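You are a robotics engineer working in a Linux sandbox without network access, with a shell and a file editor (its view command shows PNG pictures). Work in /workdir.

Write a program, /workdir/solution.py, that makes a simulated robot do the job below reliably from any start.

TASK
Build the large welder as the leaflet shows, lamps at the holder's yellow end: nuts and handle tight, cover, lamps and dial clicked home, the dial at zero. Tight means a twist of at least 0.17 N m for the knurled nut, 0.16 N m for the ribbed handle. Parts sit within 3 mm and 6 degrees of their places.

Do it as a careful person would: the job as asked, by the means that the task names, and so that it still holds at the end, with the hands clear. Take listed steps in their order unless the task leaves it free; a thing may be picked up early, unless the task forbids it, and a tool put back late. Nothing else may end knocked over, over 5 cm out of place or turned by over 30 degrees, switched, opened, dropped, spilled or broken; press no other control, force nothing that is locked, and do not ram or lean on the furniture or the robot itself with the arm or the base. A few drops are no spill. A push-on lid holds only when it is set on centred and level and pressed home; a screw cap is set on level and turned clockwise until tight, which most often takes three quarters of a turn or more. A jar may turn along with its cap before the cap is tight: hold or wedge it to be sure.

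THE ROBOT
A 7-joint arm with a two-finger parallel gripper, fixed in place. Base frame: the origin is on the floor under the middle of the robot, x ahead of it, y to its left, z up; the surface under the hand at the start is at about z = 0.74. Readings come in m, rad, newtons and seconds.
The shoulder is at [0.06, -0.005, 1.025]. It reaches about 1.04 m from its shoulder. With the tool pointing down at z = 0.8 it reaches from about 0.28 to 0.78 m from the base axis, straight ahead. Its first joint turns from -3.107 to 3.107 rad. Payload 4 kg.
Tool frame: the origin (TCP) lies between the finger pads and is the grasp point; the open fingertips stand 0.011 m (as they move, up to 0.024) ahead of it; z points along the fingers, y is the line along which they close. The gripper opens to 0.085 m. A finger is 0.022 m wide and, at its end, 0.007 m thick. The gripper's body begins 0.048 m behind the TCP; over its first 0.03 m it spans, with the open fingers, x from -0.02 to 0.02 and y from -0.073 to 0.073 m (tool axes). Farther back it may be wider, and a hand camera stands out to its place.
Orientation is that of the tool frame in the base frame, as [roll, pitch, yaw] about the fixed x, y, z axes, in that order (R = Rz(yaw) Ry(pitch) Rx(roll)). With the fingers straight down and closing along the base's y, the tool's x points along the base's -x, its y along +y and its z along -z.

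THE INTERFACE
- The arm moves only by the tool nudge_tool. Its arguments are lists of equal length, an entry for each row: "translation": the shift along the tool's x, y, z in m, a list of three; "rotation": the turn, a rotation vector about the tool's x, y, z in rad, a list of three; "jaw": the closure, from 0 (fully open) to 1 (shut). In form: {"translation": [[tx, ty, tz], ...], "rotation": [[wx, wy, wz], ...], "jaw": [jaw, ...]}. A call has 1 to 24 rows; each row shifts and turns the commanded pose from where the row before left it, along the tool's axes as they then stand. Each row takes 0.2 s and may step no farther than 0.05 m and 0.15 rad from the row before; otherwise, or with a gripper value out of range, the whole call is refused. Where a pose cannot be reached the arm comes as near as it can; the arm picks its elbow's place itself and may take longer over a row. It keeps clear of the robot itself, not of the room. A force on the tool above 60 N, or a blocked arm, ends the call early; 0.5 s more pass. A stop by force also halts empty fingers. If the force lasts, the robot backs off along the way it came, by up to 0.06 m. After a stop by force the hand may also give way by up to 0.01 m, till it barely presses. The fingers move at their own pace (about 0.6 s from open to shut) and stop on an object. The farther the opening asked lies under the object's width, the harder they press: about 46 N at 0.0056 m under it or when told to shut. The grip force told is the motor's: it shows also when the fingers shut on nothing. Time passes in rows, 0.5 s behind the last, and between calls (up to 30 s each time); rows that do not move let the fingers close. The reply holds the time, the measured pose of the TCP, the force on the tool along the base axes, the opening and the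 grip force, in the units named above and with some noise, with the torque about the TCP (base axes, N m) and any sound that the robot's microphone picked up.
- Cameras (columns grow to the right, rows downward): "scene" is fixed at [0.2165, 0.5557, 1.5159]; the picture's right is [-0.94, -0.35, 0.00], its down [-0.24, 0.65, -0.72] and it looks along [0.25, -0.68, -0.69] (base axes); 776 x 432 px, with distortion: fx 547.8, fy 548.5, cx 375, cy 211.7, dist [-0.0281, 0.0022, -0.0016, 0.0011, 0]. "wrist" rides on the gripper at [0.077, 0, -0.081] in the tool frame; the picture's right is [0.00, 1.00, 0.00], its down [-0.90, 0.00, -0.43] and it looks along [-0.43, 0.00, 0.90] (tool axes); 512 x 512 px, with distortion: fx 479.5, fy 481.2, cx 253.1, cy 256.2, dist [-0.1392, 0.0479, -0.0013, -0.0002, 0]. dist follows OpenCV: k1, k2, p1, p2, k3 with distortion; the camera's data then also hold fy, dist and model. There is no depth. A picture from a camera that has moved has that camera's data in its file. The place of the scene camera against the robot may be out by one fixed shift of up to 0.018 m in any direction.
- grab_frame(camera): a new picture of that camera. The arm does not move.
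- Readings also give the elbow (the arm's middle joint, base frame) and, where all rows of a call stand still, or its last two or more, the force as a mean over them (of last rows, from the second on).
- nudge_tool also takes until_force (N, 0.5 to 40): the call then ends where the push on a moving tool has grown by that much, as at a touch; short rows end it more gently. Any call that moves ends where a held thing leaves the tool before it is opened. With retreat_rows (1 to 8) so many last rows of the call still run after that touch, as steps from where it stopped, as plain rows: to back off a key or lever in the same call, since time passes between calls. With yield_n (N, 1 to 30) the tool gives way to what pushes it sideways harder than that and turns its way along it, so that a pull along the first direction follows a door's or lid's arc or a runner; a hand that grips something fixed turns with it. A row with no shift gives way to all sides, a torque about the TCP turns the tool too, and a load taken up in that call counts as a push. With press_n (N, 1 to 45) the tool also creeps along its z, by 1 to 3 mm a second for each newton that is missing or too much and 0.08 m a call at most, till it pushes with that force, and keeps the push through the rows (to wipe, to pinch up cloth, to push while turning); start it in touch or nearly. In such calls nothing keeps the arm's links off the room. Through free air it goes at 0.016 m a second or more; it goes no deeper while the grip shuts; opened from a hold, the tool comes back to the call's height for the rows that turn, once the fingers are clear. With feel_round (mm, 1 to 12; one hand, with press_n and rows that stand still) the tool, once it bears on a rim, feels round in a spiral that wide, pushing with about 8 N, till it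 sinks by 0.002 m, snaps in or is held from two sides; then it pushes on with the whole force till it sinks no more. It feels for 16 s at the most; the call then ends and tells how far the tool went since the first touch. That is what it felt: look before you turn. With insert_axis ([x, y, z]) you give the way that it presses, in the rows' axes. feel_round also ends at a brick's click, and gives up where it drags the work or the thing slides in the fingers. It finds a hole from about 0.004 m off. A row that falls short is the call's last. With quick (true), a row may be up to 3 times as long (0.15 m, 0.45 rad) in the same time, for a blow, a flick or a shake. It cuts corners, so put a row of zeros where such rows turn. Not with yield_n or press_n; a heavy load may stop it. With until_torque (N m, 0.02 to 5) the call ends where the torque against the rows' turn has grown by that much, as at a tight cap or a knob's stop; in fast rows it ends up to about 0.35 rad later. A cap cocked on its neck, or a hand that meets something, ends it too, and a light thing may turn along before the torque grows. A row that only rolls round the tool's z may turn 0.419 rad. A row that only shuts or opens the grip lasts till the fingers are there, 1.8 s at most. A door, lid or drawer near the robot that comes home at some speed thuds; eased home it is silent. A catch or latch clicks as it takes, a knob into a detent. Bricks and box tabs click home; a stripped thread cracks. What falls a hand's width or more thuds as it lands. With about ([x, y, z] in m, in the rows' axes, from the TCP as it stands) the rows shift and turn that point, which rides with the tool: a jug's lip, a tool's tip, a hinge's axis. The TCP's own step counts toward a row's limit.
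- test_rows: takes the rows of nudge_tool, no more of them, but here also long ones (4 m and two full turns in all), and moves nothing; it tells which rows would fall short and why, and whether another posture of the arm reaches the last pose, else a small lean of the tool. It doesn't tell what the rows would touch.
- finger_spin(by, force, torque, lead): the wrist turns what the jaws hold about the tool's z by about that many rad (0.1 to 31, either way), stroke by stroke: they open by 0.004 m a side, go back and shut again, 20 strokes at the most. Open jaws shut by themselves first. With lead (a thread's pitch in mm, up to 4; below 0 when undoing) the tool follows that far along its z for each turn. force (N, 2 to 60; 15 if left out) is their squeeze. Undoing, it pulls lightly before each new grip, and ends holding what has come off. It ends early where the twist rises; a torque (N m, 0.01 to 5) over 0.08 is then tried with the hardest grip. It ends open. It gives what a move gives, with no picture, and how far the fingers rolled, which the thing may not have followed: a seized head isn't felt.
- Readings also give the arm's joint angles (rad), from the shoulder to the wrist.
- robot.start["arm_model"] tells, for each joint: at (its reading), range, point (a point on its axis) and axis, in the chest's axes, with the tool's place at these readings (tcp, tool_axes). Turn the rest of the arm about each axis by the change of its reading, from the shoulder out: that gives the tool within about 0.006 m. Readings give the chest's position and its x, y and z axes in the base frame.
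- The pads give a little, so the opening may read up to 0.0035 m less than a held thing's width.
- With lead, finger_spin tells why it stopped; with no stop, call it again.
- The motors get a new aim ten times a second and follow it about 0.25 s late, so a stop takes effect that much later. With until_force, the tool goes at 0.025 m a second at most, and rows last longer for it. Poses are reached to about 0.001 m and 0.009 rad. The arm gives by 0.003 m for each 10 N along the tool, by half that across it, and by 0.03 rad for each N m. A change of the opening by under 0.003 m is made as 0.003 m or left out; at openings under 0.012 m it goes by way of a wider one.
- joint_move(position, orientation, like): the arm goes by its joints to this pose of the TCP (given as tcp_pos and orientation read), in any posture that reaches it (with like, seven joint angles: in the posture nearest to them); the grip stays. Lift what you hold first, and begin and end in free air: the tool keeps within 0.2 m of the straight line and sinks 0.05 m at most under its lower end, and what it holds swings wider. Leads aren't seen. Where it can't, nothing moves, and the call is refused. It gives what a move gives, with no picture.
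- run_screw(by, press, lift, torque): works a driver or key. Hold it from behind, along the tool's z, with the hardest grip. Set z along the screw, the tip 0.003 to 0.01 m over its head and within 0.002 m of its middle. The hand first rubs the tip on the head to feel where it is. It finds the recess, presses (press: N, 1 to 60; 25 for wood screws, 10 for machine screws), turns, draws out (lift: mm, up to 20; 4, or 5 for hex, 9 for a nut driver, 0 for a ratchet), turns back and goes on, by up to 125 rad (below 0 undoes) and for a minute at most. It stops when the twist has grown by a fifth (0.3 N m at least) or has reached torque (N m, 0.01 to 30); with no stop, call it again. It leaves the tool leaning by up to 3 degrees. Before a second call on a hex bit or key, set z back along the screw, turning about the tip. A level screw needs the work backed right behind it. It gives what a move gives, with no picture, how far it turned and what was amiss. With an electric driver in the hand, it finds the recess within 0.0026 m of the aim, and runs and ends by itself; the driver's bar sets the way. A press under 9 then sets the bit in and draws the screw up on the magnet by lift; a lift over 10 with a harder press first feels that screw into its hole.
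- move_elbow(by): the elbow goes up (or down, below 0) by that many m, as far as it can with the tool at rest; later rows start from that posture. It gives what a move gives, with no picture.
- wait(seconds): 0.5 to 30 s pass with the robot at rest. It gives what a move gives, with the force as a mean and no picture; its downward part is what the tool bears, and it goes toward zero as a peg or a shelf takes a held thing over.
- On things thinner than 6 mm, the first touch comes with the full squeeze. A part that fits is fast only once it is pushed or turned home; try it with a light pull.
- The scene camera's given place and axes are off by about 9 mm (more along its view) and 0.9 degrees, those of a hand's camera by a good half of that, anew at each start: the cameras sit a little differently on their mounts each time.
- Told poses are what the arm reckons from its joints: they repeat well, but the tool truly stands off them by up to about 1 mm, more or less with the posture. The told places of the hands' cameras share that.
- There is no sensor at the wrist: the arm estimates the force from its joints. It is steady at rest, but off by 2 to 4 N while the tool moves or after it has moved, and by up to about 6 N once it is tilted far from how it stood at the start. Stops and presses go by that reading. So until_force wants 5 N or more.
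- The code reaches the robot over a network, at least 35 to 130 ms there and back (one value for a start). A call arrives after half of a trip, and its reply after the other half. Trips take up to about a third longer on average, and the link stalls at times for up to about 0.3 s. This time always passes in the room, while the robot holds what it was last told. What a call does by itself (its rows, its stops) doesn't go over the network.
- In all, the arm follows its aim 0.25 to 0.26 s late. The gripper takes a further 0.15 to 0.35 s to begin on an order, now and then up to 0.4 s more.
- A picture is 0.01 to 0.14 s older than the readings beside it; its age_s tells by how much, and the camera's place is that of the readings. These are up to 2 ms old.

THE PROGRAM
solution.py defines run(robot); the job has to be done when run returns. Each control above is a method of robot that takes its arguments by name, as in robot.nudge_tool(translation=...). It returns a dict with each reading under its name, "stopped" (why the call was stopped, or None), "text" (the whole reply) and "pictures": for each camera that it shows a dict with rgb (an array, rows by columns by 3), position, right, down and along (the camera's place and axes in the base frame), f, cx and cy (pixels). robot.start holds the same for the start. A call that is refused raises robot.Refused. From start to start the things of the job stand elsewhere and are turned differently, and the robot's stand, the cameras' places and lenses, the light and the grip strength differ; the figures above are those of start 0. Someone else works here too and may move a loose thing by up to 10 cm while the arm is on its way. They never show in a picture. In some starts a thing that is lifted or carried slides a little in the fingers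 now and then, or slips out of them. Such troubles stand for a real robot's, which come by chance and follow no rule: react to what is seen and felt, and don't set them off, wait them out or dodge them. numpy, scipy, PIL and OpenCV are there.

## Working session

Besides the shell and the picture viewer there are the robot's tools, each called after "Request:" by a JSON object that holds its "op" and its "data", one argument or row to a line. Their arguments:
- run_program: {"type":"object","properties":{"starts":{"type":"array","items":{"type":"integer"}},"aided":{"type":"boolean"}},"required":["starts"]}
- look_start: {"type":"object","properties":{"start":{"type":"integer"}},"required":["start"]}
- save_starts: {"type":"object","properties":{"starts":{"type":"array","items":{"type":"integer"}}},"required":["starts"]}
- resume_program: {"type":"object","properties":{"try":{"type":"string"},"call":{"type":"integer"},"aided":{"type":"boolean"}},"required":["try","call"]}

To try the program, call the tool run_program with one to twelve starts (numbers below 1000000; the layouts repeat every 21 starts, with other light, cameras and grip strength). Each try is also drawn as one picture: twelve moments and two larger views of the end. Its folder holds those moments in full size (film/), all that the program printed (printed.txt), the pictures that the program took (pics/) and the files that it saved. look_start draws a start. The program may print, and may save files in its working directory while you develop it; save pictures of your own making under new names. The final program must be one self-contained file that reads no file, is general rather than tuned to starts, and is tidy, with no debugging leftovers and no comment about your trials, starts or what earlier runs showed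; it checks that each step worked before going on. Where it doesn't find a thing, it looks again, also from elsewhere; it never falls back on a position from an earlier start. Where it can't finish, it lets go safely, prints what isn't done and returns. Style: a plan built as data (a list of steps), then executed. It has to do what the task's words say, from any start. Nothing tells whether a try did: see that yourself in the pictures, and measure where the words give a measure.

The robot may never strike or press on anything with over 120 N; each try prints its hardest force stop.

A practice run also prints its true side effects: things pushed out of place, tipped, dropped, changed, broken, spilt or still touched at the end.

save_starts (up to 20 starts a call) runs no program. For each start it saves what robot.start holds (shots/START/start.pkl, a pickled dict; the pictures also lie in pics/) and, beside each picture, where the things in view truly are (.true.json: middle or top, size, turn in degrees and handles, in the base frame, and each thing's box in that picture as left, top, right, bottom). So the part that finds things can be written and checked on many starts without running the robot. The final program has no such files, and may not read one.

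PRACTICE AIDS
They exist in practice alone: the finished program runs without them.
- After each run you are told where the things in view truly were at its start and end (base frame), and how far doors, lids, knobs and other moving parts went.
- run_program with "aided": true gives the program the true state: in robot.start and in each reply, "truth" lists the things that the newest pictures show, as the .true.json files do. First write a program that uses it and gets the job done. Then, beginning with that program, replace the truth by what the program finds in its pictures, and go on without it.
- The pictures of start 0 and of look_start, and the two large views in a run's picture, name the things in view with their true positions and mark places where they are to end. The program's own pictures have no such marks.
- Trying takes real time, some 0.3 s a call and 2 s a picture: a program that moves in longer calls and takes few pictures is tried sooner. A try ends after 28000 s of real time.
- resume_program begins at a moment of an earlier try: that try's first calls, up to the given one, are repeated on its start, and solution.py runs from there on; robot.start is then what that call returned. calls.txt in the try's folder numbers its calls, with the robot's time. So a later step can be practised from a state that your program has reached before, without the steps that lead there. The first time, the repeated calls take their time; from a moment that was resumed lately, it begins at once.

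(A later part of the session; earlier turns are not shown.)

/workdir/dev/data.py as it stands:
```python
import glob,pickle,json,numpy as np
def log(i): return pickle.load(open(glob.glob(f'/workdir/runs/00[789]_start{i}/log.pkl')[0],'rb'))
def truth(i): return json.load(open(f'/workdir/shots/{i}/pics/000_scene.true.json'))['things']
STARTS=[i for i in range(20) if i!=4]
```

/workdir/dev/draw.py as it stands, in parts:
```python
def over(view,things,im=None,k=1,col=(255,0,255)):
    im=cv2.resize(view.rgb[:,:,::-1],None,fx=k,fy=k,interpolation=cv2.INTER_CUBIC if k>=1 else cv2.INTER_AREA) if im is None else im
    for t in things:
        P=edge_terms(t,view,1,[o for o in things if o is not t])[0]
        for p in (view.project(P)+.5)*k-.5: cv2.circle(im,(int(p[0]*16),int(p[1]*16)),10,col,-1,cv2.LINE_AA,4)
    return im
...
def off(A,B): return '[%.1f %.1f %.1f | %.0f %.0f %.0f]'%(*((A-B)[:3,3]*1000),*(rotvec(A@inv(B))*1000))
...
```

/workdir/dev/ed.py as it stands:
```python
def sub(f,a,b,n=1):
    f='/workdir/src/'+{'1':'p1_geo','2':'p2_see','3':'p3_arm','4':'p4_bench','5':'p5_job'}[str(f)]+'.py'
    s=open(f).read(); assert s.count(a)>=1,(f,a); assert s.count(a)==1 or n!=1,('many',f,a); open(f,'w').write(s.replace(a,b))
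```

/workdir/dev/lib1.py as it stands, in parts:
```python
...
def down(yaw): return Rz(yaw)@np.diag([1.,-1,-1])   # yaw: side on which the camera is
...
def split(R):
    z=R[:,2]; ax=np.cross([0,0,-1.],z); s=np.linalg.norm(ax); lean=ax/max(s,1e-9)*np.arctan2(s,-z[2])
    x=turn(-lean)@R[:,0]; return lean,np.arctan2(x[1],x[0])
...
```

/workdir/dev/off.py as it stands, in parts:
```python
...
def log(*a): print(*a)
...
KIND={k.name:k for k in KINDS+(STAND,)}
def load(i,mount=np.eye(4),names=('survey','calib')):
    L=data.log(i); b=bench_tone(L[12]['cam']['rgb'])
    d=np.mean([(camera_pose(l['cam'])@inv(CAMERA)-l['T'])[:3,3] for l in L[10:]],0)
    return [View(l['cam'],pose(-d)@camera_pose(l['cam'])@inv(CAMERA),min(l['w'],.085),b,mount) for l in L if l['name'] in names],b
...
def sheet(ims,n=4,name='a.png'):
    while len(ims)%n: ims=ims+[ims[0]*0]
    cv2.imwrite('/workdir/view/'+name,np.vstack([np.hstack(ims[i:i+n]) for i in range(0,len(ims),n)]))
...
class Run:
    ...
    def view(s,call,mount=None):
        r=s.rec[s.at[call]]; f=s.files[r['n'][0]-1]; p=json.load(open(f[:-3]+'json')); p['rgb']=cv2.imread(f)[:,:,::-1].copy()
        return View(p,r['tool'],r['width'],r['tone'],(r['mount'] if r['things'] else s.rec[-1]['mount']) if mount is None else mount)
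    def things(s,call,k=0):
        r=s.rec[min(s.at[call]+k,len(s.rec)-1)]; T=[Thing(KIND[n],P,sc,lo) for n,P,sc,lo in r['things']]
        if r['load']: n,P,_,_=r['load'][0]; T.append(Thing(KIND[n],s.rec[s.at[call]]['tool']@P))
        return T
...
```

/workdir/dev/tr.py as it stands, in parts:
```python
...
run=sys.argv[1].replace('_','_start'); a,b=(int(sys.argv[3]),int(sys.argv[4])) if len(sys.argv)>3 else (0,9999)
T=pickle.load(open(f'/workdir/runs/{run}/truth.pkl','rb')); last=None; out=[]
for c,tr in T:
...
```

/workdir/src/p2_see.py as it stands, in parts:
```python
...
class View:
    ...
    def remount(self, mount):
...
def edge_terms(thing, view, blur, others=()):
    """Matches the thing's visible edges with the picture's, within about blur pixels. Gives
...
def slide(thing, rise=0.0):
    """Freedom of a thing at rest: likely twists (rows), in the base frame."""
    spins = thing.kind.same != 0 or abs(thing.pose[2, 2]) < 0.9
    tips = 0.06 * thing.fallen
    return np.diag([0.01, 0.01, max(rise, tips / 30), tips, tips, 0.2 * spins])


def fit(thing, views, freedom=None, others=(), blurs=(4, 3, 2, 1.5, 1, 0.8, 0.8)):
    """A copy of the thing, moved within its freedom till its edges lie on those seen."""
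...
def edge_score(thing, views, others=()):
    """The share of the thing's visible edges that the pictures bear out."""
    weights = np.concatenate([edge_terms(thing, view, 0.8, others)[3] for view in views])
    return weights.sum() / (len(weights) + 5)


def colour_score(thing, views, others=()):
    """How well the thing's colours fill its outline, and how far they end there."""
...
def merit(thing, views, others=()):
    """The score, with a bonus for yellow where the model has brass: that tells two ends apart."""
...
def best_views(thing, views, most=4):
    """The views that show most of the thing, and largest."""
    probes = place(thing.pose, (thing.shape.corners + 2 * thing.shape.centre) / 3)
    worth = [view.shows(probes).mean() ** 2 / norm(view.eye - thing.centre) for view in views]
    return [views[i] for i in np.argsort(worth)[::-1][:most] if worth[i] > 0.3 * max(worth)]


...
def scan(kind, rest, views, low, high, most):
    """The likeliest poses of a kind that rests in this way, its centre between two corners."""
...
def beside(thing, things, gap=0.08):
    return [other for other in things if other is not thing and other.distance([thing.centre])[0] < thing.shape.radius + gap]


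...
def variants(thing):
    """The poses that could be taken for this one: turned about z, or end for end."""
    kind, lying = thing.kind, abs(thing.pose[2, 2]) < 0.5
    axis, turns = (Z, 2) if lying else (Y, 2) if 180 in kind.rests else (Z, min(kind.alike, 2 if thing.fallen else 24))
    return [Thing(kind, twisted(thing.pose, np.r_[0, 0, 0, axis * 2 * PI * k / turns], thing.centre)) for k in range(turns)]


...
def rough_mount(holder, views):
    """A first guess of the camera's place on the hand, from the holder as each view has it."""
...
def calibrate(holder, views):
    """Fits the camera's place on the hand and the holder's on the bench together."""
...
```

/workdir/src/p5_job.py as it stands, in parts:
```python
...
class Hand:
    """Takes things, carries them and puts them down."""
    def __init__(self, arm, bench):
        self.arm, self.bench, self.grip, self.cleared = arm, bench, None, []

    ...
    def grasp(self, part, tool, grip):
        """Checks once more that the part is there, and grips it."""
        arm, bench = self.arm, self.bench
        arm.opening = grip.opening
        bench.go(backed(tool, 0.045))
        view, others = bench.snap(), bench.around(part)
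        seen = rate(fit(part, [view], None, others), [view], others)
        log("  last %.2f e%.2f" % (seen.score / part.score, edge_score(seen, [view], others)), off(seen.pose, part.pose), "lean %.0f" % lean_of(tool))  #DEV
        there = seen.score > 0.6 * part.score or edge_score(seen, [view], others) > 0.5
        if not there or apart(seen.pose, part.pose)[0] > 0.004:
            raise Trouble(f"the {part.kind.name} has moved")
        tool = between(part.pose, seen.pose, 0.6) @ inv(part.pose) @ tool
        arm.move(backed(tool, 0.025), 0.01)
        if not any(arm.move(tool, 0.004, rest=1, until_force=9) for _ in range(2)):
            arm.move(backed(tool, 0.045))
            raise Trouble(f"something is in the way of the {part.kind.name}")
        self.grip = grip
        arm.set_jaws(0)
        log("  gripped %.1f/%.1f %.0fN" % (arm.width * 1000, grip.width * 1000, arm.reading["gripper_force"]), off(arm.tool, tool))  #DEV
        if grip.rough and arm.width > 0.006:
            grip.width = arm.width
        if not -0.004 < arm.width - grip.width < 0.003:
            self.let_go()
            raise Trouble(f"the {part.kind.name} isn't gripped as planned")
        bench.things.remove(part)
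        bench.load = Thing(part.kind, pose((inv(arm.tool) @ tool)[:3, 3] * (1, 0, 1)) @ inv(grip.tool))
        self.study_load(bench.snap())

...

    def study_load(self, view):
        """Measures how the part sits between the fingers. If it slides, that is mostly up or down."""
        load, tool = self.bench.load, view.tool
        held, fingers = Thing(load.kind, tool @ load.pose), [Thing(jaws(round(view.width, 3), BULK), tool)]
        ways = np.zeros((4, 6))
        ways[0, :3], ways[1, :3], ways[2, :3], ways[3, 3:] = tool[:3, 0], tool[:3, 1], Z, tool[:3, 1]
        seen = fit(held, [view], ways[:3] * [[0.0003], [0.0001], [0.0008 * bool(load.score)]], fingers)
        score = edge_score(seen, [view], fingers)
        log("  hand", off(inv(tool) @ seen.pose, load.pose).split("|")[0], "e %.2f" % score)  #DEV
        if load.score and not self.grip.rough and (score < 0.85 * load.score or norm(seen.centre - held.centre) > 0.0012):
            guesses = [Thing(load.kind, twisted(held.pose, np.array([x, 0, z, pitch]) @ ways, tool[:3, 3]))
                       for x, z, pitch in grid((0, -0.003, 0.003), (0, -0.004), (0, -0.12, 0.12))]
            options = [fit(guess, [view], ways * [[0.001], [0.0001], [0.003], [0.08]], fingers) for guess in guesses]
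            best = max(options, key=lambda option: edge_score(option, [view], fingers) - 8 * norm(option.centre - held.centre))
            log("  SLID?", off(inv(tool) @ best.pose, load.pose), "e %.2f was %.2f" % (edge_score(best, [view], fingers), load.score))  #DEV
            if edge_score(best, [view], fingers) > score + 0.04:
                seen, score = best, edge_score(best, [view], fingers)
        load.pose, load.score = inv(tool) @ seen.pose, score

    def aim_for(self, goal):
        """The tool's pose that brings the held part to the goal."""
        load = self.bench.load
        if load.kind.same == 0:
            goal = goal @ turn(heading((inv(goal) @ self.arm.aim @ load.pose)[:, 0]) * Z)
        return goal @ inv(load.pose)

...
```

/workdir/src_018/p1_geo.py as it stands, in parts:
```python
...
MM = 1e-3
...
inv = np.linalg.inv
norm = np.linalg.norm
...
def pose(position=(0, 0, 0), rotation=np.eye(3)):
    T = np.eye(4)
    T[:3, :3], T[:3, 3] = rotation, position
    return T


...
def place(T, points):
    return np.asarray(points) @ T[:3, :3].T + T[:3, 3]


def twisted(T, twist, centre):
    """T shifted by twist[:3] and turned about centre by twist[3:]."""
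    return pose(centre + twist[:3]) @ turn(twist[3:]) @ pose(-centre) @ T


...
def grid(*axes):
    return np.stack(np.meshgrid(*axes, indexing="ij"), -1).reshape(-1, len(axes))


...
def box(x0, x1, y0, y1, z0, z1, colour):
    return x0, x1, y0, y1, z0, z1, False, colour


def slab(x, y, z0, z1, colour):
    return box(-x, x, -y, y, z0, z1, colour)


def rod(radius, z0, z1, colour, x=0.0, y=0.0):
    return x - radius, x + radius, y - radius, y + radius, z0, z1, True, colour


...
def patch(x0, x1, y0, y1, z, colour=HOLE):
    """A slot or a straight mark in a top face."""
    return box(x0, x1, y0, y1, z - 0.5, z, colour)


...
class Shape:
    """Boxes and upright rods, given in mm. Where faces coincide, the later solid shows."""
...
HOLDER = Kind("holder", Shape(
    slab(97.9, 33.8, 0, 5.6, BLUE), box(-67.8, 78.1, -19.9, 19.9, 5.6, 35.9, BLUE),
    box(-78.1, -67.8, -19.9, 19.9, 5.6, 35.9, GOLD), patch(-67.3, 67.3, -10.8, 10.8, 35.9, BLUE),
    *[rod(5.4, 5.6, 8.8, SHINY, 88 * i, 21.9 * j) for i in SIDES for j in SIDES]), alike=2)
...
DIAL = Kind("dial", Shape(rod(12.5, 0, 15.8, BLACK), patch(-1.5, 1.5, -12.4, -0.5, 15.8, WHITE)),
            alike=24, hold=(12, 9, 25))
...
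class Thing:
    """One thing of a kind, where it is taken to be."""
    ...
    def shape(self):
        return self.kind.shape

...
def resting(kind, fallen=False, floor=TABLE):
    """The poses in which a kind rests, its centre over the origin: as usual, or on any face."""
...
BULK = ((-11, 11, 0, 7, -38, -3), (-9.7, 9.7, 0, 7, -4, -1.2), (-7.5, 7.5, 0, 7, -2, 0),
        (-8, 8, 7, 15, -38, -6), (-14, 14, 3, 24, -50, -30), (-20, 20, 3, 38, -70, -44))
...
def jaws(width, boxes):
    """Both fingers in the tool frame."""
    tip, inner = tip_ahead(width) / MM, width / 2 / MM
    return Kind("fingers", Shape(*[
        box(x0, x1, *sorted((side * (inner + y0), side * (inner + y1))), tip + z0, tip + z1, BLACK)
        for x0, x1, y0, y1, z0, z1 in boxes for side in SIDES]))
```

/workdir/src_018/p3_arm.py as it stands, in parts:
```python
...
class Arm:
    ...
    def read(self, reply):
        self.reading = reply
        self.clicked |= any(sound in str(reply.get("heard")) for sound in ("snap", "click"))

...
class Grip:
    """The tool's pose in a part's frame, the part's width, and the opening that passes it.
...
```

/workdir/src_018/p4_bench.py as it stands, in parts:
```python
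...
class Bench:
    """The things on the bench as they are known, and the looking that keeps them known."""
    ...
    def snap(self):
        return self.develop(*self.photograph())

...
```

```bash
cd /workdir/dev; export OMP_NUM_THREADS=1 OPENBLAS_NUM_THREADS=1; python3 - <<'E'
from ed import sub
sub(1,'''    slab(23.6, 15.5, 0, 13.9, SHINY), box(-23.6, 16.5, -15.5, 15.5, 13.9, 14.4, GREY),
    *[patch(x, x + 2, -15.5, 15.5, 13.9) for x in (16.5, 20)]),''','''    box(-23.6, 16.5, -15.5, 15.5, 0, 13.5, SHINY), box(-23.6, 16.5, -15.5, 15.5, 13.5, 14.2, GREY),
    box(16.5, 22.5, -4.2, 4.2, 0, 12.9, SHINY), *[box(x, x + 1.4, -15.5, 15.5, 0, 13.5, GREY) for x in (18.3, 22.5)]),''')
sub(1,'''Shape(rod(12.5, 0, 15.8, BLACK), patch(-1.5, 1.5, -12.4, -0.5, 15.8, WHITE)),
            alike=24, hold=(12, 9, 25))''','''Shape(rod(12.8, 0, 14.9, BLACK), rod(12.05, 14.9, 16, BLACK), patch(-1.4, 1.4, -12.6, -0.7, 16.3, WHITE)),
            alike=24, hold=(12, 9, 25.6))''')
E
cat t39.py; cat t36.py
```

```text
# replay of the inspections
from cmp import *
import off as O
L=[]; O.log=lambda *a:L.append(a)
res={}
for name in sys.argv[1:]:
    r=Run(name.replace('_','_start')); lines=open(r.d+'/log.txt').read().splitlines(); st=None
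    for l in lines:
        w=l.split()
        if ' == ' in l: st=l.split('== ')[1].split(' cpu')[0]; S=pickle.load(open(r.d+'/state_%s.pkl'%w[0],'rb'))
        if len(w)>2 and w[2]=='check':
            c=int(w[0]); cs=[x for x in r.at if x<=c][-2:]; V=[r.view(x) for x in cs]
            step=[s for s in PLAN if s.name==st][0]; job=Job.__new__(Job); b=job.bench=Bench(None); b.things=r.things(cs[-1]); b.holder=b.things[0]
            job.arm=b.arm=type('A',(),{})(); b.look=lambda *a:V
            old=[Thing(KIND[n],P) for n,P,_,_ in S['things']]
            job.fitted={k:min([t for t in b.things if t.kind is old[i].kind],key=lambda t:norm(t.centre-old[i].centre)) for k,i in S['fitted'].items()}
            part=b.things[-1] if b.things[-1].kind is step.kind else None
            L.clear(); ok=job.inspect(step,part); ck=[a for a in L if 'check' in a[0]][0]; o=b.around(part)
            res.setdefault(st,[]).append('%s%s%s'%('' if ok else '!',np.round(ck[1][:2]).astype(int),ck[2].split('|')[0][-5:] if abs(float(ck[2].split()[2]))>.9 else ''))
for k,v in res.items(): print('%-22s'%k,' '.join(v))
# replay of the close looks of a run through refresh: t36.py 015_8 ...
from cmp import *
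import off as O,re
SC={}; L=[]; O.log=lambda *a:L.append(' '.join(map(str,a)))
for name in sys.argv[1:]:
    r=Run(name.replace('_','_start')); lines=open(r.d+'/log.txt').read().splitlines(); done=set(); t0=time.time(); n=0; out=[]
    for l in lines:
        w=l.split()
        if len(w)>2 and w[2]=='seen' and int(w[0]) not in done:
            c=int(w[0]); done.add(c); cs=[x for x in r.at if x<=c][-2:]
            V=[r.view(x) for x in cs]; b=Bench(None); b.things=r.things(cs[-1]); b.holder=b.things[0]
            v=V[-1]; part=min([t for t in b.things if t.loose],key=lambda t:norm(v.project(t.centre)-271.5)); before=Thing(part.kind,part.pose,part.score)
            L.clear(); b.refresh(V,part,.06); n+=1
            s=[x for x in L if "SOUGHT" in x]; SC.setdefault(part.kind.name,[]).append(round(part.score*100))
            if s or part.score<.55: print(name,c,part.kind.name,'%.2f'%part.score,'FALLEN'*part.fallen,[x[9:] for x in s],flush=True)
    print(name,n,'looks %.1fs each'%((time.time()-t0)/n))
print(SC)
```

```bash
cd /workdir/dev; export OMP_NUM_THREADS=1 OPENBLAS_NUM_THREADS=1; cat > t48.py <<'E'
# cooler / thermostat inspections: merit of the right way round against the best of the other ways, with the true yaw
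from off import *
kindname,tname=sys.argv[1],sys.argv[2]
for name in sys.argv[3:]:
    r=Run(name.replace('_','_start')); lines=open(r.d+'/log.txt').read().splitlines(); st=None; TR=pickle.load(open(r.d+'/truth.pkl','rb')); out=[]
    for l in lines:
        w=l.split()
        if ' == ' in l: st=l.split('== ')[1].split(' cpu')[0]
        if len(w)>2 and w[2]=='check' and st==kindname:
            c=int(w[0]); cs=[x for x in r.at if x<=c][-2:]; V=[r.view(x) for x in cs]; T=r.things(cs[-1]); part=T[-1] if T[-1].kind.name==kindname else [t for t in T if t.kind.name==kindname][0]; o=beside(part,T)
            ty=[t['yaw'] for cc,tr in TR if cc<=c for t in tr if tname in t['name']][-1]
            fr=slide(part,.004); res=[]
            for v in variants(part):
                opts=[fit(v,V,fr,o)]; opts+=[fit(Thing(v.kind,opts[0].pose@pose(e*MM)),V,fr,o) for e in v.kind.echoes]
                b=max(opts,key=lambda t:merit(t,V,o)); res.append('%.0f'%(100*merit(b,V,o))+('(%.1f)'%((inv(part.pose)@b.pose)[0,3]*1000) if len(res)%2==0 else ''))
            out.append('%d y%d %s'%(c,ty,'/'.join(res)))
    print(name,'; '.join(out),flush=True)
E
(python3 t48.py cooler cooler 018_21 018_22 018_23 018_26 018_28 018_30 > /tmp/a1 & python3 t48.py cooler cooler 018_36 018_37 018_38 018_39 > /tmp/a2; wait); cat /tmp/a1 /tmp/a2;  python3 t48.py thermostat thermostat 018_21 018_22 018_23 018_26 018_28 018_30 018_33 018_36 018_37 018_38 018_39 | cut -c1-100
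```

```text
018_21 450 y-89 87(-0.1)/39/81(-7.4)/40
018_22 535 y-88 87(0.2)/36/79(-7.0)/35
018_23 422 y-89 87(-0.2)/34/79(-7.4)/33
018_26 440 y-89 80(-1.0)/31/71(-8.2)/32
018_28 450 y-90 77(0.0)/31/69(-7.1)/31; 495 y92 46(2.5)/31/52(-7.3)/28; 504 y92 46(4.0)/29/50(-5.5)/25; 513 y92 43(3.9)/29/45(-5.5)/28
018_30 438 y-89 82(1.4)/39/74(-5.9)/40
018_36 427 y-90 80(-0.6)/38/74(-7.7)/40
018_37 429 y-89 85(-1.2)/41/80(-8.3)/41
018_38 433 y-89 85(1.5)/35/75(-5.5)/34
018_39 403 y-90 80(0.2)/40/74(-6.8)/40; 486 y-90 75(-0.3)/40/72(-7.6)/41; 569 y-90 82(-0.1)/39/78(-7.2)/40; 654 y-90 76(-0.3)/39/72(-7.5)/40
018_21 426 y-88 99(0.4)/38/71(0.4)/39
018_22 507 y-89 93(0.1)/29/68(-0.0)/34
018_23 398 y-88 76(-0.3)/26/64(-0.3)/29
018_26 416 y-89 72(-0.0)/21/53(-0.1)/23
018_28 423 y-89 67(0.8)/17/49(0.7)/18
018_30 410 y-89 86(-0.7)/35/46(1.2)/33
018_33 390 y-88 85(-0.1)/31/56(-0.1)/33; 399 y-88 85(-0.0)/32/58(-0.1)/35; 408 y-88 86(-0.2)/31/59(-
018_36 390 y-90 101(-0.3)/34/56(0.2)/37
018_37 404 y-89 93(0.6)/30/68(0.6)/35
018_38 392 y-88 86(-0.0)/28/61(-0.1)/33
018_39 378 y-88 80(-0.2)/28/65(-0.2)/33
```

```bash
cd /workdir/dev; export OMP_NUM_THREADS=1 OPENBLAS_NUM_THREADS=1; python3 - <<'E'
from ed import sub
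sub(1,"SHINY, HOLE, PAPER) = range(12)","SHINY, HOLE, PAPER, GLEAM) = COLOURS = range(13)")
sub(1,"*[box(x, x + 1.4, -15.5, 15.5, 0, 13.5, GREY) for x in (18.3, 22.5)]),","*[box(x, x + 1.4, -15.5, 15.5, 0, 13.5, SHINY) for x in (18.3, 22.5)],\n    *[patch(x, x + 1.4, -15.5, 15.5, 13.5, GLEAM) for x in (18.3, 22.5)]),")
sub(2,"SUITS = np.eye(12, dtype=np.float32)","SUITS = np.eye(len(COLOURS), dtype=np.float32)")
sub(2,"SUITS[GREY, WHITE] = 0.7\n","SUITS[GREY, WHITE] = 0.7\nSUITS[GLEAM, [GREY, WHITE]] = 1\n")
sub(2,"counts, hits, margin, spill, total = np.zeros(12), np.zeros(12), 1.0, 0.0, 1.0","(counts, hits), margin, spill, total = np.zeros((2, len(COLOURS))), 1.0, 0.0, 1.0")
sub(2,"minlength=12)","minlength=len(COLOURS))")
sub(2,"[within & free], 12)","[within & free], len(COLOURS))")
sub(2,"np.isin(np.arange(12), (SHINY, HOLE))","np.isin(COLOURS, (SHINY, HOLE))")
E
(python3 t48.py cooler cooler 018_21 018_22 018_23 018_26 018_28 018_30 > /tmp/a1 & python3 t48.py cooler cooler 018_36 018_37 018_38 018_39 > /tmp/a2; wait); cat /tmp/a1 /tmp/a2
```

```text
018_21 450 y-89 92(-0.1)/40/72(-7.5)/39
018_22 535 y-88 91(0.2)/37/70(-7.0)/38
018_23 422 y-89 93(-0.2)/37/72(-7.4)/33
018_26 440 y-89 83(-1.0)/31/59(-8.2)/31
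018_28 450 y-90 80(0.0)/31/60(-7.2)/30; 495 y92 42(-0.2)/31/50(-4.9)/26; 504 y92 42(-2.4)/30/47(-4.6)/25; 513 y92 39(-2.5)/30/46(-4.4)/25
018_30 438 y-89 87(1.4)/38/70(-6.1)/38
018_36 427 y-90 86(-0.6)/40/67(-7.6)/38
018_37 429 y-89 92(-1.1)/41/72(-8.3)/41
018_38 433 y-89 91(1.4)/38/67(-6.1)/32
018_39 403 y-90 85(0.2)/40/66(-7.2)/40; 486 y-90 76(-0.3)/40/65(-7.6)/39; 569 y-90 86(-0.0)/41/70(-7.3)/40; 654 y-90 76(-0.3)/40/64(-7.6)/42
```

```bash
cd /workdir/dev; export OMP_NUM_THREADS=1 OPENBLAS_NUM_THREADS=1; python3 - <<'E'
from ed import sub
s=open('/workdir/src/p5_job.py').read()
a=s.index("    def study_load(self, view):"); b=s.index("    def aim_for(self, goal):")
open('old_study.txt','w').write(s[a:b])
new='''    def in_hand(self, view):
        """The held part as it should look, and the fingers that hide some of it."""
        load = self.bench.load
        return Thing(load.kind, view.tool @ self.skew @ load.pose), [Thing(jaws(round(view.width, 3), BULK), view.tool)]

    def learn_load(self, view):
        """Measures the part just gripped. One picture tells its distance poorly, so by how
        much it seems nearer or farther than it is, is kept apart as skew."""
        load, tool, self.skew = self.bench.load, view.tool, np.eye(4)
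        held, fingers = self.in_hand(view)
        ways = np.zeros((3, 6))
        ways[0, :3], ways[1, :3] = 0.0003 * tool[:3, 0], 0.0001 * tool[:3, 1]
        ways[2, 3:] = 0.1 * held.pose[:3, 2] * (load.kind is DIAL)
        placed = fit(held, [view], ways, fingers)
        seen = fit(placed, [view], 0.015 * np.r_[placed.centre - view.eye, 0, 0, 0][None], fingers)
        load.pose, load.score = inv(tool) @ placed.pose, edge_score(seen, [view], fingers)
        self.skew = inv(tool) @ seen.pose @ inv(load.pose)
        log("  hand", off(load.pose, inv(tool) @ held.pose), "skew", self.skew[:3, 3] * 1000, "e %.2f" % load.score)  #DEV

    def study_load(self, view):
        """Measures how far the part has slid between the fingers; that is mostly up or down."""
        load, tool = self.bench.load, view.tool
        held, fingers = self.in_hand(view)
        ways = np.zeros((4, 6))
        ways[0, :3], ways[1, :3], ways[2, :3], ways[3, 3:] = tool[:3, 0], tool[:3, 1], Z, tool[:3, 1]
        seen = fit(held, [view], ways[:3] * [[0.00008], [0.0001], [0.0008]], fingers)
        score = edge_score(seen, [view], fingers)
        log("  hand", off(inv(tool) @ seen.pose, inv(tool) @ held.pose).split("|")[0], "e %.2f" % score)  #DEV
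        if not self.grip.rough and (score < 0.85 * load.score or norm(seen.centre - held.centre) > 0.0012):
            guesses = [Thing(load.kind, twisted(held.pose, np.array([x, 0, z, pitch]) @ ways, tool[:3, 3]))
                       for x, z, pitch in grid((0, -0.003, 0.003), (0, -0.004), (0, -0.12, 0.12))]
            options = [fit(guess, [view], ways * [[0.001], [0.0001], [0.003], [0.08]], fingers) for guess in guesses]
            best = max(options, key=lambda option: edge_score(option, [view], fingers) - 8 * norm(option.centre - held.centre))
            log("  SLID?", off(inv(tool) @ best.pose, inv(tool) @ held.pose), "e %.2f was %.2f" % (edge_score(best, [view], fingers), load.score))  #DEV
            if edge_score(best, [view], fingers) > score + 0.04:
                seen, score = best, edge_score(best, [view], fingers)
        load.pose, load.score = inv(tool @ self.skew) @ seen.pose, score

'''
open('/workdir/src/p5_job.py','w').write(s[:a]+new+s[b:])
sub(5,"@ inv(grip.tool))\n        self.study_load(bench.snap())","@ inv(grip.tool))\n        self.learn_load(bench.snap())")
sub(5,"self.arm, self.bench, self.grip, self.cleared = arm, bench, None, []","self.arm, self.bench, self.cleared = arm, bench, []\n        self.grip, self.skew = None, np.eye(4)")
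E
cat > t49.py <<'E'
# replay of the in-hand measuring, old and new, against the truth
from off import *
import off as O,textwrap
L=[]; O.log=lambda *a:L.append(' '.join(map(str,a)))
exec(textwrap.dedent(open('old_study.txt').read()).replace('def study_load','def old_study'),O.__dict__)
out=[]
for name in sys.argv[1:]:
    r=Run(name.replace('_','_start')); cur=None; TR=pickle.load(open(r.d+'/truth.pkl','rb'))
    def true(c,t):
        C=[np.array(x['centre']) for cc,tr in [e for e in TR if e[0]<=c][-1:] for x in tr if t.kind.name.split()[-1] in x['name']]
        C=[x for x in C if norm(x-t.centre)<.012]
        return C[0] if C else np.full(3,np.nan)
    for j,q in enumerate(r.rec):
        if not q['load']: cur=None; continue
        n,P,sc,_=q['load'][0]; c=q['n'][1]
        if sc==0:
            H=[]
            for k in range(2):
                h=Hand(None,Bench(None)); h.grip=Grip(0,0,0); h.bench.load=Thing(KIND[n],P); H.append(h)
            cur=dict(run=name,kind=n,P=P,rows=[],call=c,log=[]); out.append(cur)
        if cur is None or len(cur['rows'])>=3: continue
        v=r.view(c); O.old_study(H[0],v); L.clear(); (H[1].learn_load if sc==0 else H[1].study_load)(v); cur['log']+=L
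        ce=KIND[n].shape.centre; p0=place(cur['P'],ce)
        cur['rows'].append([place(inv(v.tool),true(c,Thing(KIND[n],v.tool@cur['P'])))-p0]+[place(h.bench.load.pose,ce)-p0 for h in H])
pickle.dump(out,open('/tmp/t49_%s.pkl'%sys.argv[1],'wb'))
E
cat > t50.py <<'E'
import pickle,glob,numpy as np
np.set_printoptions(precision=1,suppress=True,linewidth=170)
L=[c for f in glob.glob('/tmp/t49_*.pkl') for c in pickle.load(open(f,'rb')) if len(c['rows'])>=3]
def rms(a): return np.sqrt(np.nanmean(np.square(a),0))[[0,2]]
import warnings; warnings.simplefilter('ignore')
for k in list(dict.fromkeys(c['kind'] for c in L))+['']:
    F=np.array([c['rows'] for c in L if k in c['kind']])*1000; slip=F[:,2,0]-F[:,0,0]; b=np.nanmedian(F[:,2,0],0)
    print('%-17s'%k,len(F),'true slip',rms(slip),'true-b',rms(F[:,2,0]-b),'old',rms(F[:,2,1]-F[:,2,0]+b),'new',rms(F[:,2,2]-F[:,2,0]+b),'| moved old',rms(F[:,2,1]),'new',rms(F[:,2,2]),'b',b)
for c in L:
    F=np.array(c['rows'])*1000
    if np.linalg.norm(F[2,0]-F[0,0])>2 or np.linalg.norm(F[2,2])>1.5: print(c['run'],c['call'],c['kind'],'true',F[2,0]-F[0,0],'old',F[2,1],'new',F[2,2])
E
(python3 t49.py 018_21 018_22 018_23 018_26 018_28 018_30 & python3 t49.py 018_31 018_33 018_36 018_37 018_38 018_39; wait); python3 t50.py
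```

```text
heating plate     12 true slip [0.6 2.1] true-b [0.7 1.9] old [0.5 0.6] new [0.6 0.4] | moved old [0.5 1.8] new [0.3 1.8] b [ 0.3 -0.1  0.2]
temperature probe 12 true slip [0.5 0.4] true-b [0.5 0.4] old [0.6 0.8] new [0.5 0.4] | moved old [0.4 0.5] new [0.2 0.2] b [-0.1 -0.3  1.4]
cartridge heater  24 true slip [0.5 1. ] true-b [0.7 1.1] old [0.7 0.9] new [0.6 0.5] | moved old [0.5 1.2] new [0.3 0.7] b [-0.1 -0.   1.1]
ceramic spacer    24 true slip [0.6 0.7] true-b [0.6 0.7] old [0.8 0.9] new [0.6 0.4] | moved old [0.6 0.8] new [0.4 0.6] b [-0.  -0.1 -0.3]
heat shield       12 true slip [0.8 1.7] true-b [0.8 1.4] old [0.8 0.7] new [0.8 0.5] | moved old [0.4 1.7] new [0.3 1.6] b [-0.2  0.1  0. ]
short spacer      24 true slip [0.5 0.4] true-b [0.7 0.4] old [0.8 1.1] new [0.6 0.4] | moved old [0.8 1. ] new [0.3 0.3] b [ 0.2 -0.2 -0.2]
mounting flange   12 true slip [1. 1.] true-b [1.  0.7] old [1.  0.6] new [0.9 0.5] | moved old [0.4 0.8] new [0.3 0.7] b [ 0.4 -0.2  0.1]
knurled nut       24 true slip [0.5 0.5] true-b [0.5 0.4] old [0.6 1. ] new [0.5 0.4] | moved old [0.4 0.8] new [0.4 0.1] b [-0.   0.1 -0.7]
thermostat        11 true slip [0.6 0.5] true-b [0.8 0.3] old [1.  0.5] new [0.9 0.4] | moved old [0.5 0.3] new [0.5 0.1] b [-0.3  0.  -0.4]
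cooler            17 true slip [1.6 0.5] true-b [4.  0.5] old [4.5 1.3] new [3.7 0.6] | moved old [0.7 1.3] new [0.6 0.5] b [-0.1 -0.3 -0.7]
cover             8 true slip [0.2 0.4] true-b [0.5 0.3] old [0.6 1. ] new [0.4 0.7] | moved old [0.6 0.8] new [0.3 0.5] b [-0.6 -0.4 -0.6]
dial              8 true slip [nan nan] true-b [nan nan] old [nan nan] new [nan nan] | moved old [0.6 0.5] new [0.5 0.2] b [nan nan nan]
white lamp        8 true slip [nan nan] true-b [nan nan] old [nan nan] new [nan nan] | moved old [1.3 1.9] new [0.4 0.2] b [nan nan nan]
red lamp          6 true slip [0.7 0.6] true-b [0.7 0.6] old [0.6 0.5] new [0.6 0.5] | moved old [0.5 0.2] new [0.4 0.1] b [ 0.7 -0.   0.5]
handle            6 true slip [nan nan] true-b [nan nan] old [nan nan] new [nan nan] | moved old [0.6 0.8] new [0.3 0.4] b [nan nan nan]
                  208 true slip [0.8 0.9] true-b [1.4 1.1] old [1.5 1. ] new [1.3 0.8] | moved old [0.6 1.1] new [0.4 0.7] b [-0.1 -0.1 -0.1]
018_36 106 cartridge heater true [-0.9  1.9 -0.2] old [ 0.1 -0.4 -0.5] new [-0.1 -0.4 -0.3]
018_36 216 heat shield true [-0.8  0.9  0.2] old [-1.1 -1.4  0.7] new [-0.7 -1.4  0.3]
018_36 291 mounting flange true [ 2.9 -0.   1.1] old [-0.1 -1.2 -0. ] new [ 0.1 -1.2 -0.2]
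018_36 400 cooler true [-3.4  1.  -0.3] old [-0.3 -1.  -0.9] new [-0.5 -1.  -0.6]
018_36 589 red lamp true [ 1.4 -2.3  1.2] old [ 0.5 -0.7  0.1] new [ 0.5 -0.7  0.1]
018_39 414 cooler true [-2.6 -0.1  1. ] old [ 0.8 -0.1  1. ] new [-2.3  0.2 -0.4]
018_39 471 cooler true [2.3 0.3 0. ] old [-0.7  0.   1. ] new [ 0.2 -0.  -0. ]
018_39 497 cooler true [-1.7 -1.4  0.6] old [ 0.9 -0.  -2.2] new [-0.  -0.  -0.9]
018_39 554 cooler true [ 2.2  0.1 -0.1] old [-0.4  0.   0.8] new [ 0.4  0.  -0.2]
018_39 639 cooler true [1.9 0.7 0.1] old [-0.8  0.   1.2] new [ 0.2 -0.   0. ]
018_21 163 cartridge heater true [ 0.5 -0.5  2.7] old [0.2 0.1 1.7] new [-0.   0.1  2.1]
018_21 310 mounting flange true [ 0.8 -0.2  2.4] old [0.1 0.1 2.1] new [0.1 0.1 2.2]
018_23 107 cartridge heater true [-0.5 -1.   3.7] old [-0.9  0.1  4.3] new [0.2 0.1 2.8]
018_23 158 ceramic spacer true [-0.9  0.7 -2.7] old [-0.8  0.  -1.9] new [-0.3  0.1 -2.5]
018_23 208 heat shield true [-0.6 -0.2  5.5] old [-0.2  0.   5.8] new [-0.   0.   5.6]
018_23 256 short spacer true [ 0.3  0.8 -0.7] old [ 1.3  0.2 -2.1] new [ 0.7  0.2 -1.4]
018_30 90 heating plate true [-0.1 -0.1  7.2] old [ 0.7 -0.1  5.7] new [ 0.5 -0.1  6.1]
```

```bash
cd /workdir/dev; export OMP_NUM_THREADS=1 OPENBLAS_NUM_THREADS=1; grep holder ../runs/018_start36/log.txt | head -1; python3 s.py 018 36 | grep -E "==|hand|base|seen|last|check" | sed -n 1,75p | cut -c1-100
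```

```text
  46   58 holder holder (550.0 -142.3 757.8) yaw -90.2 lean 0.0 s 0.84 mount [-4.9 8.4 4.9 | -6 14 3] [ 0.6  0.7 -1. ]
 46 == plate cpu 37 [-0.08, 0.73, 0.72, 1.33, -0.52, 1.3, -0.77]
 52 seen heating plate (515.3 82.1 804.7) yaw 121.8 lean 0.0 s 0.79 [-0.3 1.3 -0.1 | 0 0 2] 
 54 last 0.82 e0.58 [0.4 1.0 0.0 | 0 0 -0] lean 0
 58 hand [-0.0 -0.0 -0.0 e 0.28
 61 hand [-0.3 0.0 0.3 e 0.30
 61 base [0.7 0.3 0.0 | 0 0 6] wide arm [0.1 -0.2 -0.2 | -1 0 5]
 63 hand [-0.1 -0.0 0.2 e 0.30
 63 base [0.5 0.8 0.0 | 0 0 7] wide arm [-0.5 -0.0 -0.2 | -1 0 1]
 72 check [70.2 76.4] [-0.0 -0.4 0.4 | -0 -0 -1]
 72 == probe cpu 39 [-0.33, 0.82, -0.23, 0.94, 0.19, 1.56, 0.14]
 76 seen heat shield (440.4 -44.7 746.6) yaw 3.1 lean 0.0 s 0.76 [-0.7 0.8 -0.8 | 0 0 2] 
 76 seen temperature probe (565.3 -16.0 766.6) yaw 0.0 lean 0.0 s 0.62 [-0.6 1.0 1.5 | 0 0 0] 
 76 seen cartridge heater (610.8 19.2 773.1) yaw 0.0 lean 0.0 s 0.48 [-1.2 0.0 -0.0 | 0 0 0] 
 78 last 0.90 e0.74 [-0.7 -0.3 0.0 | 0 0 0] lean 0
 82 hand [-0.2 -0.1 -0.0 e 0.55
 85 hand [-0.3 -0.2 -0.1 e 0.60
 85 base [-0.7 0.7 0.0 | -0 0 0] wide arm [0.5 -0.4 -0.1 | -1 3 3]
 87 hand [-0.2 -0.3 0.2 e 0.64
 87 base [-0.9 0.6 0.0 | -0 -0 1] wide arm [0.2 -0.3 -0.1 | -1 3 3]
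 96 rebase plate [-0.3 0.3 0.0 | 0 -0 2]
 96 check [72.4 71.7] [0.3 0.3 0.4 | 0 -0 -0]
 96 == first heater cpu 44 [-0.37, 0.78, -0.25, 1.13, 0.21, 1.4, 0.12]
 100 seen cartridge heater (721.1 280.7 773.5) yaw 0.0 lean 0.0 s 0.71 [-2.4 1.4 0.4 | 0 0 0] 
 102 last 0.72 e0.61 [-0.5 0.1 0.0 | 0 0 0] lean 0
 106 hand [-0.1 -0.2 0.0 e 0.51
 109 hand [0.1 -0.2 -0.5 e 0.65
 109 base [1.6 0.8 0.0 | 0 0 0] wide arm [0.2 -0.7 -0.3 | -1 1 2]
 111 hand [0.1 -0.1 0.0 e 0.65
 111 base [1.7 1.2 0.0 | -0 0 -2] wide arm [0.0 -0.5 -0.3 | -0 2 2]
 121 rebase plate [0.1 0.0 0.0 | -0 -0 -2]
 121 check [75. 68.8] [-0.0 0.8 0.9 | 0 -0 0]
 121 == second heater cpu 48 [-0.34, 0.78, -0.2, 1.12, 0.18, 1.4, 0.14]
 125 seen cartridge heater (610.6 20.4 774.1) yaw 0.0 lean 0.0 s 0.70 [0.7 0.8 1.0 | 0 0 0] 
 127 last 0.75 e0.62 [-0.7 -0.2 0.0 | 0 0 0] lean 0
 131 hand [-0.3 -0.1 0.0 e 0.49
 134 hand [0.0 -0.1 -0.1 e 0.59
 134 base [0.8 1.4 0.0 | 0 0 3] wide arm [-0.2 0.2 -0.3 | -3 2 5]
 136 hand [0.2 -0.1 -0.3 e 0.61
 136 base [0.9 1.3 0.0 | 0 0 5] wide arm [-0.5 -0.2 0.1 | -1 0 1]
 146 rebase plate [-0.1 -0.2 0.0 | 0 -0 -0]
 146 check [78.6 72.6] [-0.5 0.8 0.7 | 0 0 -0]
 146 == first ceramic spacer cpu 55 [-0.37, 0.8, -0.27, 1.11, 0.22, 1.41, 0.11]
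 150 seen ceramic spacer (790.1 164.4 752.8) yaw 0.0 lean 0.0 s 0.80 [-2.1 2.0 1.1 | 0 0 0] 
 152 last 0.84 e0.69 [-0.4 0.0 0.0 | 0 0 0] lean 15
 156 hand [-0.2 -0.1 0.0 e 0.57
 159 hand [-0.5 -0.2 0.8 e 0.55
 159 base [1.1 0.9 0.0 | -0 0 1] wide arm [-0.1 0.1 -0.5 | -0 -2 1]
 161 hand [-0.0 -0.2 0.0 e 0.57
 161 base [1.0 0.9 0.0 | -0 0 0] wide arm [0.3 0.1 0.0 | -1 -1 1]
 171 rebase plate [0.1 0.2 0.0 | -0 -0 0]
 171 check [73.4 71.8] [1.0 1.2 0.9 | 0 -0 0]
 171 == second ceramic spacer cpu 58 [-0.39, 0.76, -0.28, 1.15, 0.22, 1.41, 0.11]
 175 seen ceramic spacer (544.8 291.1 749.4) yaw 0.0 lean 0.0 s 0.28 [-2.1 0.7 -2.3 | 0 0 0] 
 179 seen short spacer (594.5 228.6 748.7) yaw 0.0 lean 0.0 s 0.76 [-0.7 0.5 1.8 | 0 0 0] 
 179 seen ceramic spacer (546.5 290.4 750.4) yaw 0.0 lean 0.0 s 0.10 [-0.4 0.1 -1.3 | 0 0 0] 
 183 seen ceramic spacer (502.5 324.9 752.4) yaw 0.0 lean 0.0 s 0.68 [-2.1 0.6 0.7 | 0 0 0] 
 185 last 0.89 e0.77 [-0.1 0.1 0.0 | 0 0 0] lean 0
 190 hand [-0.5 -0.2 0.0 e 0.59
 194 hand [0.1 -0.1 -0.4 e 0.57
 194 base [1.0 0.7 0.0 | -0 0 5] wide arm [0.2 -0.2 -0.2 | -0 1 3]
 196 hand [-0.1 -0.2 -0.1 e 0.57
 196 base [0.8 1.1 0.0 | 0 -0 2] wide arm [-0.4 -0.1 -0.2 | 0 -2 3]
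 206 rebase plate [-0.2 0.1 0.0 | 0 0 -0]
 206 check [82. 75.] [0.1 0.7 0.4 | -0 0 0]
 206 == heat shield cpu 62 [-0.38, 0.76, -0.28, 1.16, 0.22, 1.4, 0.11]
 210 seen heat shield (439.5 -44.8 747.1) yaw 3.1 lean 0.0 s 0.77 [-0.8 -0.1 -0.3 | 0 0 0] 
 212 last 0.93 e0.78 [0.3 0.9 0.0 | 0 0 -0] lean 0
 216 hand [-0.5 -0.6 -0.0 e 0.61
 219 hand [-0.4 -0.6 0.6 e 0.68
 219 base [0.0 0.0 0.0 | 0 0 0] arm [0.2 0.4 0.0 | -3 1 5]
 221 hand [-0.2 -0.2 0.2 e 0.73
 221 base [0.0 0.0 0.0 | 0 0 0] arm [-0.1 -0.0 -0.2 | 1 -2 5]
 233 rebase plate [-0.6 1.5 0.0 | -0 -0 0]
 233 check [79.1 77.5] [0.2 -0.2 0.3 | -0 -0 -5]
 233 == first short spacer cpu 64 [-0.36, 0.74, -0.22, 1.17, 0.18, 1.4, 0.14]
```

```bash
cd /workdir/dev; export OMP_NUM_THREADS=1 OPENBLAS_NUM_THREADS=1; grep -h "holder holder" ../runs/018_*/log.txt | cut -c17-130; cat > t51.py <<'E'
# replay of the calibration
from off import *
ims=[]
for name in sys.argv[1:]:
    r=Run(name.replace('_','_start')); cs=[q['n'][1] for q in r.rec if not q['things']]
    views=[r.view(c,np.eye(4)) for c in cs]; H0=r.things(cs[-1],1)[0]; middle=H0.centre+[.005,-.004,0]
    g=scan(HOLDER,*resting(HOLDER),views[-4:],middle-.08,middle+.08,1)
    h=max(variants(g[0]),key=lambda o:colour_score(o,views[-4:])); B=best_views(h,views,9)
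    h2=Thing(HOLDER,h.pose); m0=rough_mount(h2,B); t0=time.time()
    m=calibrate(h,B)
    for v in views: v.remount(m)
    w=np.concatenate([edge_terms(v.fingers,v,.8)[3] for v in B])
    print(name,'rough',off(m0,np.eye(4)),'fine',off(m,np.eye(4)),h.centre*1000,'e %.2f fing %.2f'%(edge_score(h,B),w.mean()),'%.0fs'%(time.time()-t0),flush=True)
    if len(sys.argv)<4:
        for v in views[-3:-1]: ims.append(over(v,[h,v.fingers],k=1.4))
if ims: sheet(ims,2)
E
python3 t51.py 018_36
```

```text
 holder (600.2 -89.5 758.4) yaw -90.0 lean 0.0 s 0.92 mount [1.0 3.6 9.1 | -5 -11 -1] [ 0.6 -0.3 -0.9]
 holder (549.8 -240.3 757.4) yaw -90.1 lean 0.0 s 0.88 mount [2.9 3.0 -0.9 | -2 4 6] [-1.1 -0.7 -1.3]
 holder (599.1 -140.1 757.5) yaw -90.1 lean 0.0 s 0.94 mount [2.2 -4.6 -3.4 | -4 -3 5] [ 0.3  1.3 -1.3]
 holder (550.3 -189.8 758.1) yaw -90.0 lean 0.0 s 0.81 mount [0.4 -0.8 11.4 | 9 -1 -3] [-1.  -0.6 -1.1]
 holder (550.0 -240.1 757.7) yaw -90.1 lean 0.0 s 0.86 mount [-2.6 1.7 7.8 | -11 0 9] [ 0.3 -1.1 -1.2]
 holder (600.3 -140.2 758.8) yaw -90.0 lean 0.0 s 0.86 mount [2.6 6.0 5.6 | 0 4 -9] [ 1.   0.3 -1. ]
 holder (550.1 -139.6 758.3) yaw -90.0 lean 0.0 s 0.87 mount [2.6 5.4 -1.1 | -1 -10 -0] [-1.2 -0.3 -1.3]
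 holder (600.8 -239.7 759.3) yaw -90.1 lean 0.0 s 0.88 mount [-8.3 -0.9 -13.1 | -1 7 -2] [ 0.  -1.1 -2.8]
 holder (550.0 -142.3 757.8) yaw -90.2 lean 0.0 s 0.84 mount [-4.9 8.4 4.9 | -6 14 3] [ 0.6  0.7 -1. ]
 holder (549.7 -240.5 757.7) yaw -90.1 lean 0.0 s 0.89 mount [-1.8 2.0 3.6 | 0 -5 -11] [-0.9 -0.  -0.7]
 holder (600.4 -189.2 758.1) yaw -90.0 lean 0.0 s 0.92 mount [-2.3 1.6 1.2 | 1 1 -3] [ 0.2  1.2 -1.3]
 holder (600.0 -140.9 756.8) yaw -90.2 lean 0.0 s 0.82 mount [0.1 -1.8 2.6 | -5 -1 7] [-0.9  0.1 -1. ]
018_36 rough [-2.2 6.6 3.2 | -12 4 2] fine [-2.6 6.3 3.0 | -13 5 -0] [ 550.03 -141.54  758.25] e 0.82 fing 0.70 2s
```

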